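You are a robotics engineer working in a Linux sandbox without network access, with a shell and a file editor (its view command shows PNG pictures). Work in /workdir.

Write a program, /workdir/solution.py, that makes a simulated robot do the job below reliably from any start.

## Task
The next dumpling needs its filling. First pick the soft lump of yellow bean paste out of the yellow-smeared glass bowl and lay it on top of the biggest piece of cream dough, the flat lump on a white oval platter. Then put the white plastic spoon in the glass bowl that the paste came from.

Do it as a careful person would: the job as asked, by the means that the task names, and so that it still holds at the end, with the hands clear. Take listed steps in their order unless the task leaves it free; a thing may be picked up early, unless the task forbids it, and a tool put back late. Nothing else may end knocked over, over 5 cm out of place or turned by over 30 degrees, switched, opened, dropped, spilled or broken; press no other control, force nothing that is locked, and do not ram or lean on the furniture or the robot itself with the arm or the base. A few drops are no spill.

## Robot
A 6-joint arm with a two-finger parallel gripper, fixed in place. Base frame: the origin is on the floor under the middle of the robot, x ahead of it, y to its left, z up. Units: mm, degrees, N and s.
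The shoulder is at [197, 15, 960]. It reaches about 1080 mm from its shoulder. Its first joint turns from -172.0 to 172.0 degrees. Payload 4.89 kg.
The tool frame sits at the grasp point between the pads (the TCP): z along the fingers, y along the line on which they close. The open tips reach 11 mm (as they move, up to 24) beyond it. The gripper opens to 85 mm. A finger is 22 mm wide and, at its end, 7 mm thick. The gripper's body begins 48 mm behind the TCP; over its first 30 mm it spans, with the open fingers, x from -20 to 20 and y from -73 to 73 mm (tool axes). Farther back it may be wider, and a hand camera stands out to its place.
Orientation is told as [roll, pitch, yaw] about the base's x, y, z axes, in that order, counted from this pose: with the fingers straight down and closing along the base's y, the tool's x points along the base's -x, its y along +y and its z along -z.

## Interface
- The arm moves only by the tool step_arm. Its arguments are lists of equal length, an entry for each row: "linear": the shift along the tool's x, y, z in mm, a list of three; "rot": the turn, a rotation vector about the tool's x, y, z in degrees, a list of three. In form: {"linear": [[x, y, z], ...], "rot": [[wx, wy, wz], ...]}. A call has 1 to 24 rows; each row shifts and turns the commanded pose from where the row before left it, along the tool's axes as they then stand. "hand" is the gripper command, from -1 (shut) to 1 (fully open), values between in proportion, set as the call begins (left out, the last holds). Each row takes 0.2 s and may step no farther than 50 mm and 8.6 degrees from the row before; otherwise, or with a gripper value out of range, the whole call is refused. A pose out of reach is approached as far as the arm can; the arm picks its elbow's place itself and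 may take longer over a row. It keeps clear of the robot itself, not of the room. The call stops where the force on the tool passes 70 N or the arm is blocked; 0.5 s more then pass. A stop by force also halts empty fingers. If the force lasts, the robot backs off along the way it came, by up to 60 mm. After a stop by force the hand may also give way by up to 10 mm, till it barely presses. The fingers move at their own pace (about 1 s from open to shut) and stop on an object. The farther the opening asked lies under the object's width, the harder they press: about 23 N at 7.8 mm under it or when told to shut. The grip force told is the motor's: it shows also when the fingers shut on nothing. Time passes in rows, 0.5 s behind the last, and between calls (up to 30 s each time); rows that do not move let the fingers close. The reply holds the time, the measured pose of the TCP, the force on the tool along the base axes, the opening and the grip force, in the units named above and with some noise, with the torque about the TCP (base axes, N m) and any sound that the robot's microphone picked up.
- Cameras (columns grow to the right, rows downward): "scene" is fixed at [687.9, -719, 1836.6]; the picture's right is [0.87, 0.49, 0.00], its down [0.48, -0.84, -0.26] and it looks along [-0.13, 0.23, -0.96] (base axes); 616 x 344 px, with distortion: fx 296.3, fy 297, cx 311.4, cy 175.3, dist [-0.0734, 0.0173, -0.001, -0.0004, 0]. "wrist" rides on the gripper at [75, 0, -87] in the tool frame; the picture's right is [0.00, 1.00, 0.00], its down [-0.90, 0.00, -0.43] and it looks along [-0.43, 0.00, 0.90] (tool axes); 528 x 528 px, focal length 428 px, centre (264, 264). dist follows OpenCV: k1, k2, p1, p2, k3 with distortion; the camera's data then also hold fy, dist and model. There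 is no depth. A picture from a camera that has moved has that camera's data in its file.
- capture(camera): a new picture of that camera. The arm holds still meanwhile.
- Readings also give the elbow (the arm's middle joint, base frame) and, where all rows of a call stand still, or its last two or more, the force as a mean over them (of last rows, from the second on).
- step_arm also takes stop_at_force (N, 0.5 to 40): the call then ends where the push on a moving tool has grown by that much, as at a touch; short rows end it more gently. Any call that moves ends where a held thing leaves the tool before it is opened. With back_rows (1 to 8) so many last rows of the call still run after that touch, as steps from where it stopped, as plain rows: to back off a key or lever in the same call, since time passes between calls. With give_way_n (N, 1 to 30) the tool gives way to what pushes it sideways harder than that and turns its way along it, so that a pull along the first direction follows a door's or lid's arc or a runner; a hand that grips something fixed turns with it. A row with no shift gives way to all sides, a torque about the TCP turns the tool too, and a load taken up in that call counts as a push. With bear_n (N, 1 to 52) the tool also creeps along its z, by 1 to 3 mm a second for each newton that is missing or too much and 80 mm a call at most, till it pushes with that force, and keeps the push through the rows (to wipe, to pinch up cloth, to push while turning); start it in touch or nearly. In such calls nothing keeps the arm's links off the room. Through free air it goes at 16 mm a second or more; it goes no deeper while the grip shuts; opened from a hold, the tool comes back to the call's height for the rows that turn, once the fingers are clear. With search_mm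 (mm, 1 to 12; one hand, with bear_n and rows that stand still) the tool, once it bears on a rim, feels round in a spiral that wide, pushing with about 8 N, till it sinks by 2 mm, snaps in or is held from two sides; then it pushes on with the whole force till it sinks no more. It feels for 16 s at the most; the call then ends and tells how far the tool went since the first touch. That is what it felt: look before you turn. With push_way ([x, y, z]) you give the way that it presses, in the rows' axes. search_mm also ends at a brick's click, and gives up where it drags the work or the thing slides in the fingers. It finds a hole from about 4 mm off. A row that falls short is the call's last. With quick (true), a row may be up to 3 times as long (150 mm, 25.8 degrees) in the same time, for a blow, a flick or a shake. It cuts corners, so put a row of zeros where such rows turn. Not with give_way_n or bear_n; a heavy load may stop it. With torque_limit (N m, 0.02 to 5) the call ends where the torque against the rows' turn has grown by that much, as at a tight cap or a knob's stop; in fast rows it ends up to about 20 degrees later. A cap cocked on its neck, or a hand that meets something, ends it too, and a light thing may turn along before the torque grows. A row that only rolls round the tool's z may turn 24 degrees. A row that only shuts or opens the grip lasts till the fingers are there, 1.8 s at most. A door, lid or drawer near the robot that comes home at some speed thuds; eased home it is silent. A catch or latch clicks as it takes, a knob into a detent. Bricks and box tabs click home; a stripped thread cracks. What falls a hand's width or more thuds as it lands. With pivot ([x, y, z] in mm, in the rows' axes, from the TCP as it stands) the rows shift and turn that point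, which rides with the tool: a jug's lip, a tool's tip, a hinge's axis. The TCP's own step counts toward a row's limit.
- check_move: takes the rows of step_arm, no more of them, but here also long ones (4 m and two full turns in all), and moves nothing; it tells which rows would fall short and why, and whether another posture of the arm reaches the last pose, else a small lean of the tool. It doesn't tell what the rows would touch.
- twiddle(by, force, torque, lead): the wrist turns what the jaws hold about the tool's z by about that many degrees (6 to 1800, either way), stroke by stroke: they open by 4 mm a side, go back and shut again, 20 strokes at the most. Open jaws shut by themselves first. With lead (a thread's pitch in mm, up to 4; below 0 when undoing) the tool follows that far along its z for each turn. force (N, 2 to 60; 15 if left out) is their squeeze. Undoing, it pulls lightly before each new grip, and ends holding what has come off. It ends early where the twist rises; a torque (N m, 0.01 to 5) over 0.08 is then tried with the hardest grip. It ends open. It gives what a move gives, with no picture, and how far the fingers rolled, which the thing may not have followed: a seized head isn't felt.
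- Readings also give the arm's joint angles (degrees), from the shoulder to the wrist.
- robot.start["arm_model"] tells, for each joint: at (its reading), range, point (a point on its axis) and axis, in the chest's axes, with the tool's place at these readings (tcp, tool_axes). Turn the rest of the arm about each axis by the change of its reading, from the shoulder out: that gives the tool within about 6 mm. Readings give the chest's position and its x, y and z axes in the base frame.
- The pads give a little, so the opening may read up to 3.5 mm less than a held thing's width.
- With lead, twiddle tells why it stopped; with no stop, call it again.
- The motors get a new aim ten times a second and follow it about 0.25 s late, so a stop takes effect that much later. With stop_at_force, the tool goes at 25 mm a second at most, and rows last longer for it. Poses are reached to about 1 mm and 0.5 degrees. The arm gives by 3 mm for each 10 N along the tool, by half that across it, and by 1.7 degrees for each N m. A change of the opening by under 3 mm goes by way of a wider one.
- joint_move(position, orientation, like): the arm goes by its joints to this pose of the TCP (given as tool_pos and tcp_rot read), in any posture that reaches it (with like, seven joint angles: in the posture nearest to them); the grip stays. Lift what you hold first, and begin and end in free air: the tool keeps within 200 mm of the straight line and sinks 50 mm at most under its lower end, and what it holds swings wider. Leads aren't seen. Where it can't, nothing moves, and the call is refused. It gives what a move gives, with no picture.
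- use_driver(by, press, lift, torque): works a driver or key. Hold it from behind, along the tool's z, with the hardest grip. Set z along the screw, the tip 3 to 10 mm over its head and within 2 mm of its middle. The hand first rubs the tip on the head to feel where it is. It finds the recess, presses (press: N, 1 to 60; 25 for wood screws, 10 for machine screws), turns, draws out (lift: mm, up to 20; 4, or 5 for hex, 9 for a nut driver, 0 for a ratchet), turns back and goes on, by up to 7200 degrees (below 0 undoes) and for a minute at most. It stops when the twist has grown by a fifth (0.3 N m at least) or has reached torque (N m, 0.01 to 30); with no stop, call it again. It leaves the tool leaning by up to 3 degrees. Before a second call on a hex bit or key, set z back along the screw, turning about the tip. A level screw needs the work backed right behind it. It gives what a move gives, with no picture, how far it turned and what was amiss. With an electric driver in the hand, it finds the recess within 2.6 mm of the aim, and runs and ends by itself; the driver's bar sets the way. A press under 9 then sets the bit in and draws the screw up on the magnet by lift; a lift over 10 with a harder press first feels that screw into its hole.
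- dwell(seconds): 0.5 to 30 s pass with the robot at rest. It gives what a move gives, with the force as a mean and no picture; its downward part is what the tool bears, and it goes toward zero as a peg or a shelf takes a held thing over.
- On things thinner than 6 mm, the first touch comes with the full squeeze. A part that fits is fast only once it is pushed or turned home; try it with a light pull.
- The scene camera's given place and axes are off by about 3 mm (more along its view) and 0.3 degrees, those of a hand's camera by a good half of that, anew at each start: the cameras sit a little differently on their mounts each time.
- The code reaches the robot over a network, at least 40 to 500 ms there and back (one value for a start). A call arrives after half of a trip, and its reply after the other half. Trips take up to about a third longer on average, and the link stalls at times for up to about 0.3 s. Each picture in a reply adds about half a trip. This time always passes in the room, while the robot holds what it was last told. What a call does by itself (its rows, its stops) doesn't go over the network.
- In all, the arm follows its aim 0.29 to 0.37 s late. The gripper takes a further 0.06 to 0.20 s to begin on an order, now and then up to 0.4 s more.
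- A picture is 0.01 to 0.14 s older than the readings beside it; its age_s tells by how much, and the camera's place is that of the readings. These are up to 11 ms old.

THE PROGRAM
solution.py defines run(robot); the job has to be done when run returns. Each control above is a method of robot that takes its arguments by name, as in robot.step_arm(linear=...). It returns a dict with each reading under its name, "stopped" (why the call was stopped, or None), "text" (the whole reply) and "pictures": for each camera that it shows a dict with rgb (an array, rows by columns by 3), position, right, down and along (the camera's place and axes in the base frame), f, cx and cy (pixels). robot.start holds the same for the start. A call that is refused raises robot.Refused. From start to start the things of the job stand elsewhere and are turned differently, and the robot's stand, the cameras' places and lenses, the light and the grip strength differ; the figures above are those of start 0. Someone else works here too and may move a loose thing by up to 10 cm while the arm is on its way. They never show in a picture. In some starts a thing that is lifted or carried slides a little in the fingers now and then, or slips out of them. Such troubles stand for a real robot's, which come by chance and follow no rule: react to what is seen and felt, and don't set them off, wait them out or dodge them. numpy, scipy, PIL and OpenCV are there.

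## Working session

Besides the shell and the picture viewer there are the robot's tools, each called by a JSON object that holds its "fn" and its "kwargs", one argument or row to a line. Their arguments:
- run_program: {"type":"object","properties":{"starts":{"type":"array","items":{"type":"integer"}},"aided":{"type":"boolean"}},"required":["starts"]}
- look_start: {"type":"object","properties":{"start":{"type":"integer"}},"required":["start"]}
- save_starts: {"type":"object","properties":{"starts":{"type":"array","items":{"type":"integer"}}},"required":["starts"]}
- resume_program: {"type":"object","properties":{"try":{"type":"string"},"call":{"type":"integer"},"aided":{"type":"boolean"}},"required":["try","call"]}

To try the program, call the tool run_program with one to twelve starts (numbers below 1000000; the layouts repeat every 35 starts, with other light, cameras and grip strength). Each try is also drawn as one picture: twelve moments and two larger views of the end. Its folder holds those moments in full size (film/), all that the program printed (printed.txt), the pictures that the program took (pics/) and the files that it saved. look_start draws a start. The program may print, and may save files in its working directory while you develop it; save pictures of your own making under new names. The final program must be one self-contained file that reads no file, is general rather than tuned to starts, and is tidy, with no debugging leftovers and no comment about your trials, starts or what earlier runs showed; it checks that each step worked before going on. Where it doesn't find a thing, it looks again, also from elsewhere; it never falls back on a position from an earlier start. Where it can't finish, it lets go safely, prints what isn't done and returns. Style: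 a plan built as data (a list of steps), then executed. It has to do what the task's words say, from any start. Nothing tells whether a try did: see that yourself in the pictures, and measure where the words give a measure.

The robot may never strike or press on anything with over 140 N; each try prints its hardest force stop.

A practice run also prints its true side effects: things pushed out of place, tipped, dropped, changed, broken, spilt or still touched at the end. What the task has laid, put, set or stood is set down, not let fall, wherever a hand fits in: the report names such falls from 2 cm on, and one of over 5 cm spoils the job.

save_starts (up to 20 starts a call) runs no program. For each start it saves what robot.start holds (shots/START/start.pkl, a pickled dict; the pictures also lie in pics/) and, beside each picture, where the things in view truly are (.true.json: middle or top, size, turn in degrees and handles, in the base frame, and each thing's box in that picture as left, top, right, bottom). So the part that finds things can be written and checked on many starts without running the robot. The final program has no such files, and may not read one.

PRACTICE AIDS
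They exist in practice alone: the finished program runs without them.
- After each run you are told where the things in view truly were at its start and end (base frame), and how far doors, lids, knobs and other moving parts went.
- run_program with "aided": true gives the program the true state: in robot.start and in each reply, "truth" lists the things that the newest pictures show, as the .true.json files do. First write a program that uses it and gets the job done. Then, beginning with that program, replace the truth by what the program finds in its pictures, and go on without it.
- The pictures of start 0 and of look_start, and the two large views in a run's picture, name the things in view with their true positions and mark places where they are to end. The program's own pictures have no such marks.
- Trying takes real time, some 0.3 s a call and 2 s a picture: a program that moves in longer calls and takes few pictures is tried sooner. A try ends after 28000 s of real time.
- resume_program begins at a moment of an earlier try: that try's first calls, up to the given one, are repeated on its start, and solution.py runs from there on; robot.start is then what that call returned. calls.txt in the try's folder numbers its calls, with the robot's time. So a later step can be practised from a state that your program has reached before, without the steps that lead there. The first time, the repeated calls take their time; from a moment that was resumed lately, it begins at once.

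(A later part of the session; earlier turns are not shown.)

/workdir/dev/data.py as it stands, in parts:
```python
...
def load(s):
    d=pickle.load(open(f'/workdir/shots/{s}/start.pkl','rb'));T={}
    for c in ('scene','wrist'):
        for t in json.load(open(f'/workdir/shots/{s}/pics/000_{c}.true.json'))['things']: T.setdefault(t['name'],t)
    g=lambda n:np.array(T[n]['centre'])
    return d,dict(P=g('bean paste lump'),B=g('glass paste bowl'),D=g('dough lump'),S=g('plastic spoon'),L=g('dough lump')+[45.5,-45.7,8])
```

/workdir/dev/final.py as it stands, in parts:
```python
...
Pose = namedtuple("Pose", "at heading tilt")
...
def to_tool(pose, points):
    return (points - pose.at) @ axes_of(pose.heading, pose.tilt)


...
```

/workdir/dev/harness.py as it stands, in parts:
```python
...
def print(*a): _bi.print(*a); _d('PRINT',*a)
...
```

View /tmp/a.png

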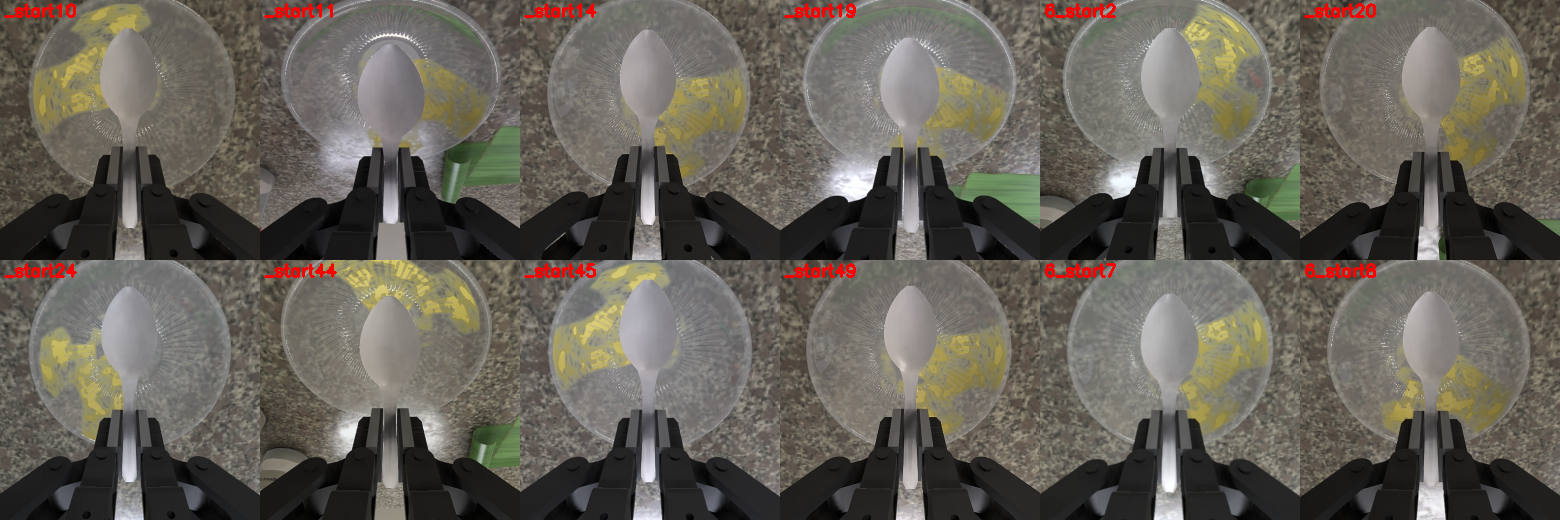

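```bash
cd /workdir; cat > /tmp/t5.py <<'EOF'
import sys,time,pickle,glob; sys.path.insert(0,'/workdir/dev')
from final import *
np.set_printoptions(legacy='1.25',precision=0,suppress=True,linewidth=200)
for s in (14,8,24,2,44,45):
    log=pickle.load(open(f'/workdir/runs/016_start{s}/log.pkl','rb')); last=None;out=[];n=0
    for k,l in enumerate(log):
        if l['tag']=='put_spoon' and l['cam']=='wrist':
            n+=1
            P=Pose(np.array(l['p']),l['rpy'][2],-l['rpy'][1]);t=l['truth']['plastic spoon']
            v=np.r_[to_tool(P,np.array(t['centre'])),t['tilt'],l['width']]
            if last is None or np.abs(v-last)[[0,2]].max()>1.6: out.append(f'{n}:{v}');last=v
    print(s,n,' '.join(out))
EOF
python3 /tmp/t5.py; grep -A12 -m1 "put_spoon/locate" runs/016_start44/debug.txt | cut -c1-170;  for s in 10 20 11; do echo == $s; sed -n '/choose/,/pick_spoon/p' runs/016_start$s/debug.txt | grep -v "find_rims\|hover/move\|hover/set\|lower/feel\|PIC.*locate\|crossing\|paste bowl" | sed 's/array//g; s/ F \[.*\]//' | cut -c1-150 | head -48; done
```

```text
14 64 1:[11.  1. 23.  7.  9.]
8 64 1:[12.  0. 24.  5.  9.]
24 50 1:[14.  0. 25.  5.  9.] 11:[15.  0. 28.  1.  9.] 16:[10.  0. 30.  6.  8.] 19:[ 7.  0. 31. 11.  8.] 22:[ 3.  0. 31. 13.  8.] 27:[ 5. -0. 11.  6. 10.] 30:[ 7.  0. 12.  6. 10.]
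2 68 1:[13.  0. 22. 11.  9.] 4:[15.  0. 23.  7.  9.]
44 64 1:[ 7.  0. 22. 14. 10.]
45 64 1:[17. -0. 24.  5.  9.]
54 t=97.4 put_spoon/locate/look/move/send 22 {} [656.9, -746.3, 951.8] [0.0, -18.7, -50.8] w 9.7 30.8 F [0.9, -0.6, 0.4]  
55 PIC 18 wrist put_spoon/locate/look/view_of
      TRUE plastic spoon [657.0, -746.0, 929.0] 130.0 14
       find_rims []
       spot ('paste bowl', array([ 662.6, -751.9,  876.5]), 120, '->', None)
56 t=99.2 put_spoon/locate/search/rise/move/send 3 {} [655.5, -744.3, 960.8] [0.0, -18.7, -50.8] w 9.7 31.2 F [0.2, 0.0, 0.4]  
57 t=101.3 put_spoon/locate/search/look/move/send 7 {} [619.3, -696.5, 1061.9] [0.0, -13.3, -51.3] w 9.7 30.8 F [0.0, -0.7, 0.2]  
58 PIC 19 wrist put_spoon/locate/search/look/view_of
      TRUE plastic spoon [618.0, -695.0, 1039.0] 129.0 9
       find_rims []
       spot ('paste bowl', array([ 662.6, -751.9,  876.5]), 150, '->', None)
59 PIC 20 scene put_spoon/locate/search/view_of
       find_rims [(array([ 347.4, -924.5]), 0.0), (array([ 992.6, -580.5]), -0.0), (array([ 662.9, -753.4]), 0.108)]
== 10
       choose (42.9, (([ 671.5, -486.1,  823.2]), 225.0, 15.0), 47.4, 29.132799384885764, 'counter', 798.0)
11 t=30.2 pick_paste/hover/feel/send 12 {'stop_at_force': 4.0} [680.5, -477.6, 883.1] [0.1, -14.9, -134.9] w 47.4 0.1  
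12 PIC 4 wrist pick_paste/hover/view_of
       find_lump (([ 669.2, -488.5,  803. ]), 10, '->', (([ 669.9, -487.7,  803. ]),), ([26.1, 36. ]))
       lower 0.4017456560903838
15 t=37.2 pick_paste/move/send 3 {} [671.6, -485.5, 826.6] [0.1, -14.9, -134.9] w 47.4 0.2  
16 t=39.0 pick_paste/close_softly/set_opening 1 {'hand': -0.0} [671.6, -485.5, 826.5] [0.1, -14.9, -134.9] w 42.4 0.0  
17 t=40.7 pick_paste/close_softly/set_opening 1 {'hand': -0.08} [671.6, -485.5, 826.5] [0.1, -14.9, -134.9] w 39.7 0.0  
18 t=42.3 pick_paste/close_softly/set_opening 1 {'hand': -0.16} [671.6, -485.5, 826.5] [0.1, -14.9, -134.9] w 35.6 0.1  
19 t=44.0 pick_paste/close_softly/set_opening 1 {'hand': -0.24} [671.6, -485.5, 826.5] [0.1, -14.9, -134.9] w 32.5 0.2  
20 t=49.7 pick_paste/close_softly/set_opening 1 {'hand': -0.31} [671.6, -485.5, 826.6] [0.1, -14.9, -134.9] w 28.3 0.6  
21 t=52.5 pick_paste/rise/move/send 10 {} [687.1, -470.6, 902.5] [0.1, -14.9, -134.9] w 28.3 0.3  
22 PIC 5 wrist pick_paste/check_paste_held/view_of
      TRUE bean paste lump [685.0, -474.0, 879.0] None None
       find_lump (([ 685.4, -472.8,  881.5]), 16, '->', (([ 688.5, -469.2,  881.5]),), ([27.6, 24.7]))
23 PIC 6 wrist lay_paste/check_paste_held/view_of
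       find_lump (([ 688.5, -469.2,  881.5]), 16, '->', (([ 688.6, -469.2,  881.5]),), ([27.9, 24.7]))
24 t=57.3 lay_paste/locate/look/move/send 19 {} [696.1, -211.4, 883.3] [-0.1, 5.0, -18.7] w 28.3 0.0  
      TRUE bean paste lump [695.0, -465.0, 807.0] None None
       spot ('big piece of dough', ([ 676.6, -205.6,  810. ]), 120, '->', (([ 673. , -207.6,  810. ]),))
       choose (0.0, (([ 675. , -208.4,  844.5]), -18.7, 14.9), 37.3, None, 'counter', 800.1)
26 t=59.4 lay_paste/move/send 5 {} [674.9, -207.7, 882.4] [-0.1, -14.6, -18.7] w 28.3 0.1  
27 PIC 8 wrist lay_paste/check_paste_held/view_of
       find_lump (([ 672.8, -206.9,  861.4]), 16, '->', None, None)
PRINT lay paste: the bean paste is not in the hand
28 t=61.4 check_paste/rise/move/send 6 {} [658.7, -203.5, 943.4] [-0.1, -14.7, -18.6] w 28.3 0.2  
29 t=63.2 check_paste/locate/look/move/send 5 {} [666.5, -206.2, 1000.6] [-0.1, 5.0, -18.8] w 28.3 0.0  
       spot ('bean paste', ([ 674.9, -207.7,  805.6]), 120, '->', None)
31 t=64.8 check_paste/locate/search/look/move/send 3 {} [666.5, -206.2, 1000.6] [-0.1, 5.0, -18.8] w 28.3 0.1  
       spot ('bean paste', ([ 674.9, -207.7,  805.6]), 150, '->', None)
       spot ('bean paste', ([ 674.9, -207.7,  805.6]), 750, '->', (([ 695. , -465.7,  805.6]),))
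34 t=69.5 check_paste/locate/look/move/send 14 {} [668.6, -484.9, 1001.2] [-0.3, 4.9, -36.3] w 28.3 0.0  
       spot ('bean paste', ([ 695. , -465.7,  805.6]), 120, '->', (([ 693.2, -465.3,  805.6]),))
       spot ('big piece of dough', ([ 673. , -207.6,  812.1]), 120, '->', None)
36 t=73.4 check_paste/locate/look/move/send 14 {} [661.9, -202.7, 1002.3] [-0.3, 4.8, -18.8] w 28.3 0.2  
       spot ('big piece of dough', ([ 673. , -207.6,  810. ]), 120, '->', (([ 672.9, -206.9,  810. ]),))
PRINT check paste: the paste does not lie on the dough
38 t=76.9 pick_paste/locate/look/move/send 13 {} [686.1, -461.4, 1003.3] [0.3, 5.3, -36.3] w 28.3 0.1  
       spot ('bean paste', ([ 693.2, -465.3,  805.6]), 120, '->', (([ 693.4, -465.2,  805.6]),))
40 t=79.4 pick_paste/second_look/look/move/send 5 {} [728.5, -404.0, 1004.9] [0.2, 5.3, -36.3] w 28.3 0.1  
41 PIC 15 wrist pick_paste/second_look/look/view_of
       find_lump (([ 693.4, -465.2,  805.6]), 25, '->', (([ 693.6, -465.2,  805.6]),), ([25.4, 33.4]))
       choose (5.6, (([ 694.7, -465.7,  824.4]), 345.0, -5.0), 35.1, 20.512244923815555, 'counter', 800.1)
44 t=86.4 pick_paste/hover/feel/send 14 {'stop_at_force': 4.0} [699.2, -467.3, 888.1] [0.3, 5.3, -15.2] w 35.4 0.0  
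45 PIC 16 wrist pick_paste/hover/view_of
       find_lump (([ 693.6, -465.4,  804.9]), 10, '->', (([ 693.8, -465.7,  804.9]),), ([23. , 34.1]))
       lower -0.41255914404655414
48 t=93.6 pick_paste/move/send 3 {} [695.0, -466.7, 825.0] [-0.2, 5.2, -15.3] w 35.4 0.1  
== 20
       choose (53.6, (([ 710.4, -520.2,  828.1]), 235.0, 20.0), 46.1, 28.284271247461945, 'counter', 802.0)
11 t=34.8 pick_paste/hover/feel/send 13 {'stop_at_force': 4.0} [719.9, -505.9, 887.4] [0.1, -19.9, -125.0] w 46.5 0.1  
12 PIC 4 wrist pick_paste/hover/view_of
       find_lump (([ 707.9, -523.8,  807.6]), 10, '->', (([ 706.6, -523.7,  807.6]),), ([27.2, 35.9]))
       lower -4.181014666125066
15 t=42.5 pick_paste/move/send 3 {} [708.9, -520.9, 827.0] [0.1, -19.9, -125.0] w 46.5 0.1  
16 t=43.6 pick_paste/close_softly/set_opening 1 {'hand': -0.02} [708.9, -520.9, 827.0] [0.1, -19.9, -125.0] w 41.4 0.1  
17 t=45.1 pick_paste/close_softly/set_opening 1 {'hand': -0.1} [708.9, -520.9, 827.0] [0.1, -19.9, -125.0] w 38.3 0.2  
18 t=46.6 pick_paste/close_softly/set_opening 1 {'hand': -0.18} [708.9, -520.9, 827.0] [0.1, -19.9, -125.0] w 35.4 0.0  
19 t=52.4 pick_paste/close_softly/set_opening 1 {'hand': -0.26} [708.9, -520.9, 827.0] [0.1, -19.9, -125.0] w 29.1 0.0  
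20 t=53.9 pick_paste/close_softly/set_opening 1 {'hand': -0.33} [708.9, -520.9, 827.1] [0.1, -19.9, -125.0] w 28.4 0.1  
21 t=56.8 pick_paste/rise/move/send 11 {} [725.5, -497.4, 904.2] [0.1, -19.9, -125.0] w 28.4 0.1  
22 PIC 5 wrist pick_paste/check_paste_held/view_of
      TRUE bean paste lump [697.0, -529.0, 805.0] None None
       find_lump (([ 723.2, -500.2,  882.6]), 16, '->', None, None)
PRINT pick paste: the lift failed: the bean paste is not in the hand
23 t=58.8 pick_paste/rise/move/send 5 {} [734.7, -484.3, 946.0] [0.1, -19.9, -125.0] w 28.4 0.0  
24 t=62.8 pick_paste/locate/look/move/send 16 {} [717.7, -491.1, 1002.7] [0.2, 5.1, -37.0] w 28.4 0.0  
       spot ('bean paste', ([ 725.5, -497.4,  805.4]), 120, '->', (([ 698.8, -528.9,  805.4]),))
26 t=64.9 pick_paste/locate/look/move/send 5 {} [671.9, -544.8, 1002.2] [0.2, 5.1, -39.4] w 28.4 0.1  
       spot ('bean paste', ([ 698.8, -528.9,  805.4]), 120, '->', (([ 698.8, -528.8,  805.4]),))
28 t=67.8 pick_paste/second_look/look/move/send 7 {} [736.1, -467.9, 1002.4] [0.1, 5.1, -39.4] w 28.4 0.1  
29 PIC 8 wrist pick_paste/second_look/look/view_of
       find_lump (([ 698.8, -528.8,  805.4]), 25, '->', (([ 698.4, -529. ,  805.4]),), ([22.6, 34.3]))
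       choose (69.3, (([ 701.2, -522.8,  827.2]), 245.0, 30.0), 42.7, 25.1164328677462, 'counter', 799.9)
32 t=79.7 pick_paste/hover/feel/send 17 {'stop_at_force': 4.0} [712.5, -500.2, 883.1] [0.1, -30.0, -115.2] w 43.3 0.1  
33 PIC 9 wrist pick_paste/hover/view_of
       find_lump (([ 698.5, -528.7,  806.5]), 10, '->', (([ 696.9, -529.3,  806.5]),), ([33.2, 33.2]))
       lower -2.570394892181639
36 t=87.3 pick_paste/move/send 3 {} [701.2, -523.6, 827.7] [0.0, -30.0, -115.2] w 43.3 0.0  
37 t=88.4 pick_paste/close_softly/set_opening 1 {'hand': -0.1} [701.2, -523.6, 827.6] [0.0, -30.0, -115.2] w 38.4 0.0  
38 t=89.9 pick_paste/close_softly/set_opening 1 {'hand': -0.18} [701.2, -523.6, 827.6] [0.0, -30.0, -115.2] w 35.2 0.1  
39 t=90.9 pick_paste/close_softly/set_opening 1 {'hand': -0.25} [701.2, -523.6, 827.6] [0.0, -30.0, -115.2] w 32.4 0.0  
40 t=92.4 pick_paste/close_softly/set_opening 1 {'hand': -0.33} [701.2, -523.6, 827.7] [0.0, -30.0, -115.2] w 28.4 0.3  
41 t=93.5 pick_paste/close_softly/set_opening 1 {'hand': -0.41} [701.2, -523.6, 827.8] [0.0, -30.0, -115.2] w 23.3 0.5  
42 t=96.5 pick_paste/rise/move/send 11 {} [719.8, -482.6, 905.5] [0.0, -30.0, -115.2] w 23.3 0.1  
43 PIC 10 wrist pick_paste/check_paste_held/view_of
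      TRUE bean paste lump [717.0, -490.0, 882.0] None None
       find_lump (([ 715.5, -488.3,  883.3]), 16, '->', (([ 716.2, -490.6,  883.3]),), ([40.8, 22. ]))
44 PIC 11 wrist lay_paste/check_paste_held/view_of
       find_lump (([ 716.2, -490.6,  883.3]), 16, '->', (([ 716.2, -490.6,  883.3]),), ([40.7, 21.9]))
45 t=101.2 lay_paste/locate/look/move/send 17 {} [736.7, -250.8, 890.3] [-0.3, 5.0, -20.2] w 23.3 0.0  
      TRUE bean paste lump [730.0, -248.0, 866.0] None None
       spot ('big piece of dough', ([ 717.2, -243.2,  814. ]), 120, '->', (([ 711.5, -242.4,  814. ]),))
       choose (0.0, (([ 703.2, -239.5,  845. ]), -20.2, 30.0), 32.3, None, 'counter', 800.0)
47 t=104.9 lay_paste/move/send 8 {} [702.9, -238.9, 885.6] [-0.1, -30.1, -20.1] w 25.2 0.1  
48 PIC 13 wrist lay_paste/check_paste_held/view_of
      TRUE bean paste lump [705.0, -242.0, 823.0] None None
== 11
       choose (0.3, (([ 739.7, -558.5,  826.1]), 312.0, 0.0), 32.4, 18.165068091113195, 'counter', 802.0)
11 t=31.1 pick_paste/hover/feel/send 11 {'stop_at_force': 4.0} [739.7, -558.2, 888.1] [0.0, 0.3, -47.8] w 32.4 0.1  
12 PIC 4 wrist pick_paste/hover/view_of
       find_lump (([ 739.7, -558.5,  807.4]), 10, '->', (([ 740.3, -558.2,  807.4]),), ([21. , 36.3]))
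       lower -2.9381472014424617
15 t=39.2 pick_paste/move/send 3 {} [739.9, -557.8, 824.9] [0.0, 0.3, -47.8] w 32.4 0.1  
16 t=41.0 pick_paste/close_softly/set_opening 1 {'hand': -0.34} [739.9, -557.8, 824.8] [0.0, 0.3, -47.8] w 28.2 0.0  
17 t=42.7 pick_paste/close_softly/set_opening 1 {'hand': -0.42} [739.9, -557.8, 824.8] [0.0, 0.3, -47.8] w 24.4 0.1  
18 t=43.7 pick_paste/close_softly/set_opening 1 {'hand': -0.49} [739.9, -557.8, 824.8] [0.0, 0.3, -47.8] w 21.3 0.0  
19 t=45.4 pick_paste/close_softly/set_opening 1 {'hand': -0.57} [739.9, -557.8, 824.8] [0.0, 0.3, -47.8] w 18.3 0.3  
20 t=48.2 pick_paste/rise/move/send 10 {} [741.0, -558.1, 902.1] [0.0, 0.3, -47.8] w 18.3 0.4  
21 PIC 5 wrist pick_paste/check_paste_held/view_of
      TRUE bean paste lump [743.0, -560.0, 882.0] None None
       find_lump (([ 741.4, -558.5,  882.5]), 16, '->', (([ 742.6, -559.8,  882.5]),), ([16.1, 38.5]))
22 PIC 6 wrist lay_paste/check_paste_held/view_of
       find_lump (([ 742.6, -559.8,  882.5]), 16, '->', (([ 742.6, -559.8,  882.5]),), ([16. , 38.5]))
23 t=52.5 lay_paste/locate/look/move/send 14 {} [767.0, -283.7, 889.1] [-0.1, 5.0, -21.9] w 18.3 0.6  
      TRUE bean paste lump [768.0, -284.0, 869.0] None None
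       spot ('big piece of dough', ([ 745.4, -275.1,  814. ]), 120, '->', (([ 743.1, -278.4,  814. ]),))
       choose (0.0, (([ 740.9, -277.6,  842.8]), -21.9, -0.3), 27.3, None, 'counter', 799.8)
25 t=54.6 lay_paste/move/send 4 {} [741.4, -277.0, 880.6] [-0.2, 0.1, -22.0] w 18.3 0.1  
26 PIC 8 wrist lay_paste/check_paste_held/view_of
      TRUE bean paste lump [744.0, -278.0, 861.0] None None
       find_lump (([ 743.7, -277.8,  861. ]), 16, '->', (([ 743.4, -277.8,  861. ]),), ([16.1, 37.7]))
       lower None
29 t=61.5 lay_paste/release/set_opening 1 {'hand': -0.36} [742.2, -276.6, 841.6] [-0.2, 0.1, -22.0] w 27.7 0.1  
30 t=64.1 lay_paste/release/rise/move/send 9 {} [741.7, -276.3, 941.5] [-0.2, 0.1, -22.0] w 27.7 0.2  
31 t=65.7 check_paste/locate/look/move/send 4 {} [733.6, -274.2, 1017.7] [-0.4, 4.7, -22.4] w 27.7 0.2  
      TRUE bean paste lump [786.0, -264.0, 815.0] None None
       spot ('bean paste', ([ 743.1, -278.4,  822.3]), 120, '->', (([ 781.3, -263.1,  822.3]),))
33 t=67.7 check_paste/locate/look/move/send 3 {} [760.9, -288.7, 1017.9] [-0.4, 4.7, -20.3] w 27.7 0.1  
       spot ('bean paste', ([ 781.3, -263.1,  822.3]), 120, '->', (([ 781.5, -263.4,  822.3]),))
       spot ('big piece of dough', ([ 743.1, -278.4,  811.8]), 120, '->', (([ 743.4, -278.1,  811.8]),))
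PRINT check paste: the paste does not lie on the dough
35 t=69.7 pick_paste/locate/look/move/send 3 {} [772.8, -258.9, 1017.7] [-0.4, 4.7, -20.3] w 27.7 0.1  
       spot ('bean paste', ([ 781.5, -263.4,  822.3]), 120, '->', (([ 782. , -263. ,  822.3]),))
37 t=72.2 pick_paste/second_look/look/move/send 4 {} [795.5, -190.8, 1015.0] [-0.4, 4.7, -20.3] w 27.7 0.1  
38 PIC 12 wrist pick_paste/second_look/look/view_of
       find_lump (([ 782. , -263. ,  822.3]), 25, '->', (([ 782.5, -262.3,  822.3]),), ([19.1, 35.4]))
       choose (1.0, (([ 783. , -263.4,  837.8]), 306.0, 0.0), 29.2, 15.469688291013332, 'counter', 799.8)
41 t=80.0 pick_paste/hover/feel/send 12 {'stop_at_force': 4.0} [783.7, -262.1, 898.6] [0.2, 0.1, -54.2] w 29.1 0.0  
42 PIC 13 wrist pick_paste/hover/view_of
       find_lump (([ 783. , -263.4,  818.9]), 10, '->', (([ 783.8, -262.1,  818.9]),), ([19. , 36.9]))
       lower -2.1520144121459452
45 t=87.9 pick_paste/move/send 3 {} [783.6, -261.4, 837.3] [-0.3, 0.3, -54.2] w 29.0 0.1  
46 t=89.2 pick_paste/close_softly/set_opening 1 {'hand': -0.4} [783.6, -261.4, 837.3] [-0.3, 0.3, -54.2] w 25.4 0.0  
47 t=90.8 pick_paste/close_softly/set_opening 1 {'hand': -0.48} [783.6, -261.4, 837.4] [-0.3, 0.3, -54.2] w 21.9 0.0  
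48 t=92.5 pick_paste/close_softly/set_opening 1 {'hand': -0.56} [783.6, -261.4, 837.4] [-0.3, 0.3, -54.2] w 19.5 0.5  
```

```bash
cd /workdir; ls; ls dev runs; cat dev/build.sh; cat dev/p1_geometry.py dev/p2_vision.py
```

```text
__pycache__
dev
pics
runs
shots
solution.py
start0
tab.py
dev:
aided.py
base.py
build.sh
data.py
ev_scene.py
ev_wrist.py
final.py
geo.py
harness.py
mont.py
p1_geometry.py
p2_vision.py
p3_arm.py
p4_job.py
pics.py
quiet.py
show.py

runs:
002_start1
004_start0
005_start0
006_start11
006_start27
011_start12
011_start16
011_start2
011_start20
011_start45
011_start49
012_start0
012_start18
012_start3
013_start0
013_start12
013_start16
014_start0
014_start12
014_start16
015_start12
016_start10
016_start11
016_start14
016_start19
016_start2
016_start20
016_start24
016_start44
016_start45
016_start49
016_start7
016_start8
#!/bin/bash
cd /workdir; cat dev/p1_geometry.py dev/p2_vision.py dev/p3_arm.py dev/p4_job.py > dev/final.py
if [ "$1" = final ]; then cp dev/final.py solution.py; else cat dev/final.py dev/harness.py "$@" > solution.py; fi
python3 -m py_compile solution.py && wc -l solution.py
"""Lay the bean paste on the big piece of dough, then put the spoon in the paste bowl.

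The fixed camera gives rough places, the hand camera fine ones just before each
grip and release, and every last approach is guarded by touch. Units: mm, degrees.
"""
from collections import namedtuple
from itertools import product

import cv2
import numpy as np
from scipy.spatial import cKDTree
from scipy.spatial.transform import Rotation

# Sizes of the things; heights count from the counter, whose own height is measured.
USUAL_COUNTER = 800.0
LUMP_MIDDLE = 5.5
DOUGH_MIDDLE, DOUGH_TOP = 12.0, 17.0
PLATTER_HEIGHT, PLATTER_AREA = 36.0, 63000.0
BOWL_RADIUS, BOWL_HEIGHT = 84.5, 64.0
BOWL_INSIDE = np.array([(0, 4.5), (29, 4.5), (38, 7.5), (48, 12), (57, 18.5), (65, 29),
                        (71.5, 40.5), (82, 64)])                        # radius, height
SPOON_SIDE = np.array([(-64.5, 2), (-62, 5.5), (-58, 9.2), (-50, 13.4), (-40, 15), (-31, 13.7),
                       (-23, 9.7), (-17, 5.2), (-9, 4.1), (9, 4.1), (30, 4.9), (55, 5.6),
                       (64.5, 4.2)])                                    # along, half width
SPOON_KEEL = np.array([(-64.5, -3), (-52, -8), (-40, -10), (-25, -7), (0, -2), (64.5, -2)])

UP = np.array([0.0, 0.0, 1.0])
CAMERA_AT = np.array([75.0, 0.0, -87.0])
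SIGHT = np.array([-0.34, 0.0, 0.94])    # from the hand camera, just past the fingers

Pose = namedtuple("Pose", "at heading tilt")
Patch = namedtuple("Patch", "at outline", defaults=[None])
Spoon = namedtuple("Spoon", "at heading tilt")


class Setback(Exception):
    """A step did not work out; the plan goes on from the step named, if one is."""

    def __init__(self, reason, resume=None):
        super().__init__(reason)
        self.resume = resume


# ---------------------------------------------------------------- geometry

def wrap(angle):
    return (angle + 180.0) % 360.0 - 180.0


def direction(heading, rise=0.0):
    """Unit vectors for compass headings and angles of rise."""
    h, r = np.broadcast_arrays(np.radians(heading), np.radians(rise))
    return np.stack([np.cos(h) * np.cos(r), np.sin(h) * np.cos(r), np.sin(r)], -1)


def heading_of(vector):
    return np.degrees(np.arctan2(vector[1], vector[0]))


def apart(a, b):
    """Horizontal distance."""
    return float(np.hypot(a[0] - b[0], a[1] - b[1]))


def at_height(point, z):
    return np.array([point[0], point[1], z], float)


def axes_of(heading, tilt):
    """Tool axes as columns: fingers down, then swung by tilt toward the heading."""
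    return np.stack([-direction(heading, tilt), direction(heading + 90),
                     direction(heading, tilt - 90)], -1)


def to_world(pose, points):
    return pose.at + np.asarray(points, float) @ axes_of(pose.heading, pose.tilt).T


def to_tool(pose, points):
    return (points - pose.at) @ axes_of(pose.heading, pose.tilt)


def shifted(pose, by):
    return pose._replace(at=pose.at + by)


def backed(pose, distance):
    """The pose drawn back along the fingers."""
    return pose._replace(at=to_world(pose, [0, 0, -distance]))


def tip_reach(opening):
    """How far the fingertips stand beyond the TCP; they swing on links."""
    return 0.945 * np.sqrt(57.15 ** 2 - (opening / 2 - 4.9) ** 2) - 29.6


def tips_height(pose, opening):
    return to_world(pose, [[x, 0, tip_reach(opening)] for x in (-11, 11)])[:, 2].min()


def finger_points(opening):
    """Points of the finger on the tool's +y side, with its linkage."""
    inner, tip, knuckle = opening / 2, tip_reach(opening), 58 + 0.18 * opening
    back = np.array([(11, inner + 7.5, tip), (11, inner + 8, tip - 14), (13, inner + 14, tip - 32),
                     (19, inner + 24, tip - 46), (19, knuckle, -62), (19, knuckle, -74)])
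    levels = np.concatenate([np.linspace(a, b, 4) for a, b in zip(back, back[1:])])
    return np.array([(side * x, across, z) for x, y, z in levels for side in (-1, 0, 1)
                     for across in np.linspace(inner, y, 3)])


def hand_points(opening):
    """Points of the whole hand in the tool frame: fingers, body, side box and camera."""
    finger = finger_points(opening)
    body = [39 * direction(a) + [0, 0, z] for a in range(0, 360, 15) for z in range(-150, -59, 10)]
    boxes = [list(product(*np.linspace(low, high, 5).T)) for low, high in
             (((-56, -21, -118), (-30, 21, -74)), ((60, -15, -116), (91, 15, -80)))]
    return np.concatenate([finger, finger * [1, -1, 1], body, *boxes])


def spoon_points(spoon, local):
    """Places (along, across, up) of the spoon in the base frame; poses may be arrays."""
    axes = np.stack([direction(spoon.heading, spoon.tilt), direction(spoon.heading + 90),
                     direction(spoon.heading, spoon.tilt + 90)], -2)
    return np.asarray(spoon.at)[..., None, :] + np.asarray(local, float) @ axes


def spoon_outline(count):
    """Points round the spoon and their outward normals, in its own axes."""
    along, half = SPOON_SIDE.T
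    side = np.stack([along, half, np.interp(along, [-40, -17], [-2, 0])], 1)
    loop = np.concatenate([side, side[::-1] * [1, -1, 1], side[:1]])
    steps = np.linalg.norm(np.diff(loop, axis=0), axis=1)
    run = np.concatenate([[0], np.cumsum(steps)])
    marks = (np.arange(count) * run[-1] / count - steps[-1] / 2) % run[-1]
    points = np.stack([np.interp(marks, run, column) for column in loop.T], 1)
    tangents = np.roll(points, -1, 0) - np.roll(points, 1, 0)
    normals = np.cross(UP, tangents)
    return points, normals / np.linalg.norm(normals, axis=1, keepdims=True)


def carried_spoon(pose, grip):
    """The spoon's pose, from the places of its middle and its handle in the tool frame."""
    middle, handle = to_world(pose, grip)
    axis = (handle - middle) / np.linalg.norm(handle - middle)
    return Spoon(middle, heading_of(axis), np.degrees(np.arcsin(axis[2])))


def resting_place(spoon):
    """Where the middle of a spoon, so turned, lies in the bowl, counted from the bowl's foot."""
    along, up = SPOON_KEEL.T
    slides = np.arange(-20.0, 31.0)[:, None] * direction(spoon.heading)
    keel = spoon_points(spoon._replace(at=slides), np.stack([along, 0 * along, up], 1))
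    lifts = np.max(np.interp(np.linalg.norm(keel[..., :2], axis=-1), *BOWL_INSIDE.T)
                   - keel[..., 2], axis=1)
    return slides[np.argmin(lifts)] + lifts.min() * UP


def bowl_wall(rim):
    """Points of the wall of the bowl that has the middle of its rim here."""
    radii = np.linspace(48, BOWL_INSIDE[-1, 0], 18)
    return np.concatenate([rim + (radius + 1.5) * direction(np.arange(0, 360, 2.0))
                           + (np.interp(radius, *BOWL_INSIDE.T) - BOWL_HEIGHT) * UP
                           for radius in radii])


def crossing(eyes, points):
    """Where two lines of sight meet, and by how much they miss each other."""
    rays = [(p - e) / np.linalg.norm(p - e) for e, p in zip(eyes, points)]
    s, t = np.linalg.lstsq(np.stack([rays[0], -rays[1]], 1), eyes[1] - eyes[0], rcond=None)[0]
    a, b = eyes[0] + s * rays[0], eyes[1] + t * rays[1]
    return (a + b) / 2, float(np.linalg.norm(a - b))


# ---------------------------------------------------------------- seeing

def blur(image, sigma):
    return cv2.GaussianBlur(image, (0, 0), sigma) if sigma > 0.3 else image


def disc(radius):
    size = 2 * max(1, round(radius)) + 1
    return cv2.getStructuringElement(cv2.MORPH_ELLIPSE, (size, size))


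def opened(mask, radius):
    return cv2.morphologyEx(mask.astype(np.uint8), cv2.MORPH_OPEN, disc(radius))


def outlines(mask):
    return cv2.findContours(mask.astype(np.uint8), cv2.RETR_EXTERNAL, cv2.CHAIN_APPROX_NONE)[0]


def filled(shape, contour):
    return cv2.drawContours(np.zeros(shape, np.uint8), [contour], 0, 1, -1) > 0


def stone_colour(rgb):
    """Mean colour of the speckled counter, against which all colours are judged."""
    rgb = rgb.astype(np.float32) + 4
    grey, smooth = np.log(rgb[..., 1]), blur(rgb, 3)
    speckle = cv2.medianBlur(np.abs(blur(grey, 0.7) - blur(grey, 3)), 5)
    speckle = cv2.erode(blur(speckle, 2), disc(4))
    plain = (smooth.min(2) > 0.65 * smooth.max(2)) & (smooth[..., 1] > 0.6 * np.median(rgb))
    stone = smooth[plain & (speckle >= np.percentile(speckle[plain], 75))]
    return np.median(stone / stone[:, 1:2], 0)


def channels(rgb):
    """Log brightness, and red and blue relative to green."""
    logs = np.log(np.maximum(rgb, 1))
    return logs[..., 1], logs[..., 0] - logs[..., 1], logs[..., 2] - logs[..., 1]


class View:
    """One picture with its camera, balanced so that the counter is grey."""

    def __init__(self, picture, stone, correction=0.0):
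        self.picture = picture
        self.eye = np.array(picture["position"], float) + correction
        self.axes = np.array([picture[k] for k in ("right", "down", "along")], float).T
        raw = picture["rgb"]
        rgb = (raw.astype(np.float32) + 4) / stone.astype(np.float32)
        burnt_yellow = (raw[..., 0] > 245) & (raw[..., 2] < 180)
        rgb[..., 0] = np.where(burnt_yellow, np.maximum(rgb[..., 0], 1.1 * rgb[..., 1]), rgb[..., 0])
        self.rgb = rgb
        self.clear = np.ones(raw.shape[:2], np.float32)

    def project(self, points):
        local = (np.asarray(points, float) - self.eye) @ self.axes
        depth = np.maximum(local[..., 2], 1.0)
        x, y = (np.clip(local[..., k] / depth, -1.6, 1.6) for k in (0, 1))
        k1, k2, p1, p2, k3 = self.picture.get("dist", np.zeros(5))
        r2 = x * x + y * y
        gain = 1 + r2 * (k1 + r2 * (k2 + r2 * k3))
        x, y = (x * gain + 2 * p1 * x * y + p2 * (r2 + 2 * x * x),
                y * gain + 2 * p2 * x * y + p1 * (r2 + 2 * y * y))
        f = self.picture["f"]
        return np.stack([f * x + self.picture["cx"] - 0.5,
                         self.picture.get("fy", f) * y + self.picture["cy"] - 0.5],
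                        -1).astype(np.float32)

    def hide(self, points, margin=3):
        """Leave out the part of the picture that these points cover."""
        hull = cv2.convexHull(np.round(self.project(points)).astype(np.int32))
        self.clear[cv2.dilate(filled(self.clear.shape, hull).astype(np.uint8), disc(margin)) > 0] = 0

    def pixel_size(self, point):
        return np.linalg.norm(point - self.eye) / self.picture["f"]

    def sample(self, points, image):
        """Values of the image at a table of points, and which of them are in sight."""
        where = self.project(points)
        return (cv2.remap(image, where, None, cv2.INTER_LINEAR, borderMode=cv2.BORDER_REPLICATE),
                cv2.remap(self.clear, where, None, cv2.INTER_LINEAR) > 0.99)


class Chart:
    """A square of a level plane, as the view shows it, seen from straight above."""

    def __init__(self, view, centre, half, cell):
        self.cell = cell
        self.corner = np.array(centre, float) - [half, half, 0]
        count = int(2 * half / cell) + 1
        points = self.place(np.stack(np.meshgrid(np.arange(count), np.arange(count)), -1))
        image = blur(view.rgb, 0.4 * cell / view.pixel_size(np.array(centre, float)))
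        self.rgb, self.seen = view.sample(points, image)

    def place(self, cells):
        cells = np.asarray(cells, float)
        return self.corner + np.insert(cells * self.cell, 2, 0, axis=-1)

    def colours(self, smoothing=0.0):
        return channels(blur(self.rgb, smoothing / self.cell))


def cell_for(view, point, finest):
    return float(np.clip(0.5 * view.pixel_size(point), finest, 2.0))


def find_lump(view, near, radius):
    """The compact, deep yellow lump; the smear in the bowl is paler, greener and ragged."""
    chart = Chart(view, near, radius + 25, cell_for(view, near, 0.5))
    _, red, blue = chart.colours(0.7)
    best, best_rank = None, 0.0
    for least_red in (-0.03, 0.035, 0.07):
        yellow = chart.seen & (blue < -0.42) & (red > least_red) & (red < 0.6)
        for contour in outlines(opened(yellow, 2.5 / chart.cell)):
            area = (cv2.contourArea(contour) + len(contour) / 2) * chart.cell ** 2
            if not 220 < area < 1100:
                continue
            short, long = sorted(np.add(cv2.minAreaRect(contour)[1], 1) * chart.cell)
            inside = filled(yellow.shape, contour)
            depth, warmth = -np.percentile(blue[inside], 25), np.median(red[inside])
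            at = chart.place(np.argwhere(inside).mean(0)[::-1])
            if (short < 9 or long > 50 or area < 0.6 * short * long or depth < 0.48
                    or warmth < 0.045 or apart(at, near) > radius):
                continue
            around = (cv2.dilate(inside.astype(np.uint8), disc(10 / chart.cell)) > 0) & ~inside
            alone = 1 - np.mean(blue[around] < -0.35)
            rank = (min(depth, 0.75) + 4 * min(warmth, 0.11) + 0.5 * alone
                    + 0.3 * min(area / 500, 1) - 0.2 * apart(at, near) / radius)
            if rank > best_rank + 0.03:
                best, best_rank = Patch(at, chart.place(contour[:, 0])), rank
    return best


def find_rims(view, near, radius):
    """Middles of the bowls' rims, each with the share of yellow inside; near is at rim height."""
    chart = Chart(view, near, radius + BOWL_RADIUS + 10, cell_for(view, near, 1.0))
    light = chart.colours(max(0.9, 0.3 * view.pixel_size(near)))[0]
    _, red, blue = chart.colours(2.0)
    seen = cv2.erode(chart.seen.astype(np.uint8), disc(3)).astype(np.float32)
    slope = np.stack(np.gradient(light, chart.cell)[::-1])
    slope *= seen / (np.hypot(*slope) + 0.02)
    span = int(BOWL_RADIUS / chart.cell) + 3
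    offsets = np.stack(np.meshgrid(*[np.arange(-span, span + 1) * chart.cell] * 2))
    distance = np.maximum(np.hypot(*offsets), 1e-6)
    ring = np.clip(1 - np.abs(distance - BOWL_RADIUS - 0.5) / (1.5 * chart.cell), 0, 1)
    ring, inside = ring / ring.sum(), (distance < BOWL_RADIUS) / np.sum(distance < BOWL_RADIUS)

    def gather(image, kernel):
        return cv2.filter2D(image.astype(np.float32), -1, kernel, borderType=cv2.BORDER_CONSTANT)

    votes = -sum(gather(s, ring * o / distance) for s, o in zip(slope, offsets))
    score = votes / np.sqrt(np.maximum(gather(seen, ring), 0.45))
    yellow = gather(seen * (blue < -0.2) * (red > -0.05) * (red < 0.12), inside)
    rims = []
    while score.max() > 0.36:
        cell = cv2.minMaxLoc(score)[3]
        rims.append((chart.place(cell), yellow[cell[::-1]]))
        cv2.circle(score, cell, int(1.7 * BOWL_RADIUS / chart.cell), 0, -1)
    return [rim for rim in rims if apart(rim[0], near) <= radius]


def find_bowl(view, near, radius):
    """The glass bowl that is smeared with yellow."""
    at, yellow = max(find_rims(view, near, radius), key=lambda rim: rim[1], default=(None, 0))
    return Patch(at) if yellow > 0.02 else None


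def white_patches(chart):
    """Convex outlines of the large bluish-white surfaces, each with its own mask."""
    light, red, blue = chart.colours(1.5)
    white = chart.seen & (red - blue < -0.17) & (red - blue > -0.42) & (red > -0.17)
    if not white.any():
        return []
    white &= light > np.percentile(light[white], 70) - 0.45
    white = cv2.morphologyEx(opened(white, 3 / chart.cell), cv2.MORPH_CLOSE, disc(3 / chart.cell))
    return [(cv2.convexHull(c), filled(white.shape, c) & (white > 0)) for c in outlines(white)
            if cv2.contourArea(c) * chart.cell ** 2 > 4000]


def dough_within(chart, hull, white):
    """Middle and inner radius of the widest cream patch on this platter, or None."""
    light, red, blue = (c - np.median(c[white]) for c in chart.colours(0.8))
    inside = cv2.erode(filled(white.shape, hull).astype(np.uint8), disc(4 / chart.cell)) > 0
    cream = inside & chart.seen & (red - blue > 0.075) & (red > 0.02) & (light > -0.55)
    for gap in outlines(inside & ~cream) + cv2.findContours(
            cream.astype(np.uint8), cv2.RETR_LIST, cv2.CHAIN_APPROX_NONE)[0]:
        if cv2.contourArea(gap) * chart.cell ** 2 < 120:
            cream |= filled(cream.shape, gap)
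    depth = cv2.distanceTransform(cream.astype(np.uint8), cv2.DIST_L2, 5) * chart.cell
    if not 16 < depth.max() < 33:
        return None
    labels = cv2.connectedComponents((depth > 0.75 * depth.max()).astype(np.uint8))[1]
    core = labels == labels.flat[np.argmax(depth)]
    return chart.place(np.argwhere(core).mean(0)[::-1]), depth.max()


def find_dough(view, near, radius):
    """Middle of the biggest piece of dough on a white platter."""
    chart = Chart(view, near, radius + 110, cell_for(view, near, 0.8))
    found = [dough_within(chart, *patch) for patch in white_patches(chart)]
    found = [f for f in found if f and apart(f[0], near) <= radius]
    return Patch(max(found, key=lambda f: f[1])[0]) if found else None


def find_platter_rim(view, near):
    """Points round the rim of the platter at this place; none unless all of it is in sight."""
    chart = Chart(view, near, 330, 2.0)
    for hull, _ in white_patches(chart):
        whole = 0.75 < cv2.contourArea(hull) * chart.cell ** 2 / PLATTER_AREA < 1.25
        if whole and cv2.pointPolygonTest(hull, [330 / chart.cell] * 2, False) > 0:
            return chart.place(outlines(filled(chart.seen.shape, hull))[0][:, 0])
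    return np.empty((0, 3))


def spoon_edge(inner, outer):
    """How much a step of colour looks like the spoon's edge: it is whiter than the counter
    and the glass, and warmer than the platter."""
    (light_a, red_a, blue_a), (light_b, red_b, blue_b) = inner, outer
    whiter = (light_a + blue_a - light_b - blue_b) / 0.16
    warmer = (red_a - blue_a - red_b + blue_b) / 0.08
    tint = np.exp(-((red_a - blue_a + 0.145) / 0.11) ** 4)
    return np.tanh(np.maximum(whiter, np.minimum(warmer, 4 + 2 * whiter))) * tint


def fit_spoon(views, start, spread):
    """Fit the spoon's outline to the views; spread is that of x, y, z, heading and tilt."""
    points, normals = spoon_outline(80)
    random = np.random.default_rng(0)
    first, spread = np.array([*start.at, start.heading, start.tilt]), np.array(spread, float)
    mean, scatter = first, np.diag(spread ** 2)
    for width in (3.0, 2.0, 1.2):
        gaps = [max(width, view.pixel_size(start.at)) for view in views]
        images = [blur(v.rgb, 0.45 * g / v.pixel_size(start.at)) for v, g in zip(views, gaps)]
        for _ in range(6):
            tries = random.multivariate_normal(mean, scatter, 300)
            poses = Spoon(tries[:, :3], tries[:, 3], tries[:, 4])
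            scores = []
            for view, image, gap in zip(views, images, gaps):
                inner, seen_in = view.sample(spoon_points(poses, points - gap * normals), image)
                outer, seen_out = view.sample(spoon_points(poses, points + gap * normals), image)
                seen = seen_in & seen_out
                edge = spoon_edge(channels(inner), channels(outer))
                scores.append((edge * seen).sum(1) / np.maximum(seen.sum(1), 0.6 * len(points)))
            rank = np.mean(scores, 0) - 0.002 * (((tries - first) / spread) ** 2).sum(1)
            best = np.argsort(-rank)[:30]
            mean = tries[best].mean(0)
            scatter = 1.3 * np.cov(tries[best].T) + np.diag((0.02 * spread) ** 2)
    return Spoon(mean[:3], wrap(mean[3]), mean[4]), float(np.min(scores, 0)[best[0]])


def find_spoon(view, near, radius):
    """Slide the spoon's outline over the view in all directions and refine the best match."""
    pad = 60
    chart = Chart(view, near, radius + 75, 1.6)
    colours = np.stack(chart.colours(1.3))
    edges = []
    for heading in range(0, 360, 15):
        step = np.round(direction(heading)[:2] * 2.2).astype(int)
        inner, outer = (np.roll(colours, tuple(s * step), (2, 1)) for s in (1, -1))
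        edge = np.where(chart.seen, spoon_edge(inner, outer), 0.3).astype(np.float32)
        edges.append(np.pad(edge, pad))
    points, normals = spoon_outline(40)
    size, matches = len(chart.seen), []
    for heading, tilt in product(range(0, 360, 4), (0.0, 14.0)):
        outline = spoon_points(Spoon(near, heading, tilt), points) - view.eye
        cells = (view.eye + outline * (near[2] - view.eye[2]) / outline[:, 2:] - near) / chart.cell
        cells = np.clip(np.round(cells).astype(int), -pad, pad) + pad
        ways = np.round((heading_of(normals.T) + heading) / 15).astype(int) % len(edges)
        total = sum(edges[w][y:y + size, x:x + size] for (x, y, _), w in zip(cells, ways))
        _, peak, _, cell = cv2.minMaxLoc(total)
        matches.append((peak, Spoon(chart.place(cell), heading, tilt)))
    rough = max(matches, key=lambda match: match[0])[1]
    spoon, score = fit_spoon([view], rough, (4, 4, 8, 3, 6))
    return spoon if score > 0.55 and apart(spoon.at, near) <= radius else None


def counter_height(views, near):
    """The level at which the counter's speckles coincide in two views, or None."""
    def likeness(z, cell):
        charts = [Chart(view, at_height(near, z), 110, cell) for view in views]
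        both = charts[0].seen & charts[1].seen
        a, b = ((c.colours()[0] - c.colours(4 * cell)[0]).clip(-0.2, 0.2)[both] for c in charts)
        return float(a @ b / (np.linalg.norm(a) * np.linalg.norm(b) + 1e-9))

    rough = max(near[2] + np.arange(-80.0, 81, 8), key=lambda z: likeness(z, 2.5))
    fine = max(rough + np.arange(-6, 6.1, 0.5), key=lambda z: likeness(z, 1.0))
    return fine if likeness(fine, 1.0) > 0.25 else None


Thing = namedtuple("Thing", "name find height")
PASTE = Thing("bean paste", find_lump, LUMP_MIDDLE)
DOUGH = Thing("big piece of dough", find_dough, DOUGH_MIDDLE)
BOWL = Thing("paste bowl", find_bowl, BOWL_HEIGHT)
SPOON = Thing("spoon", find_spoon, 20.0)
```

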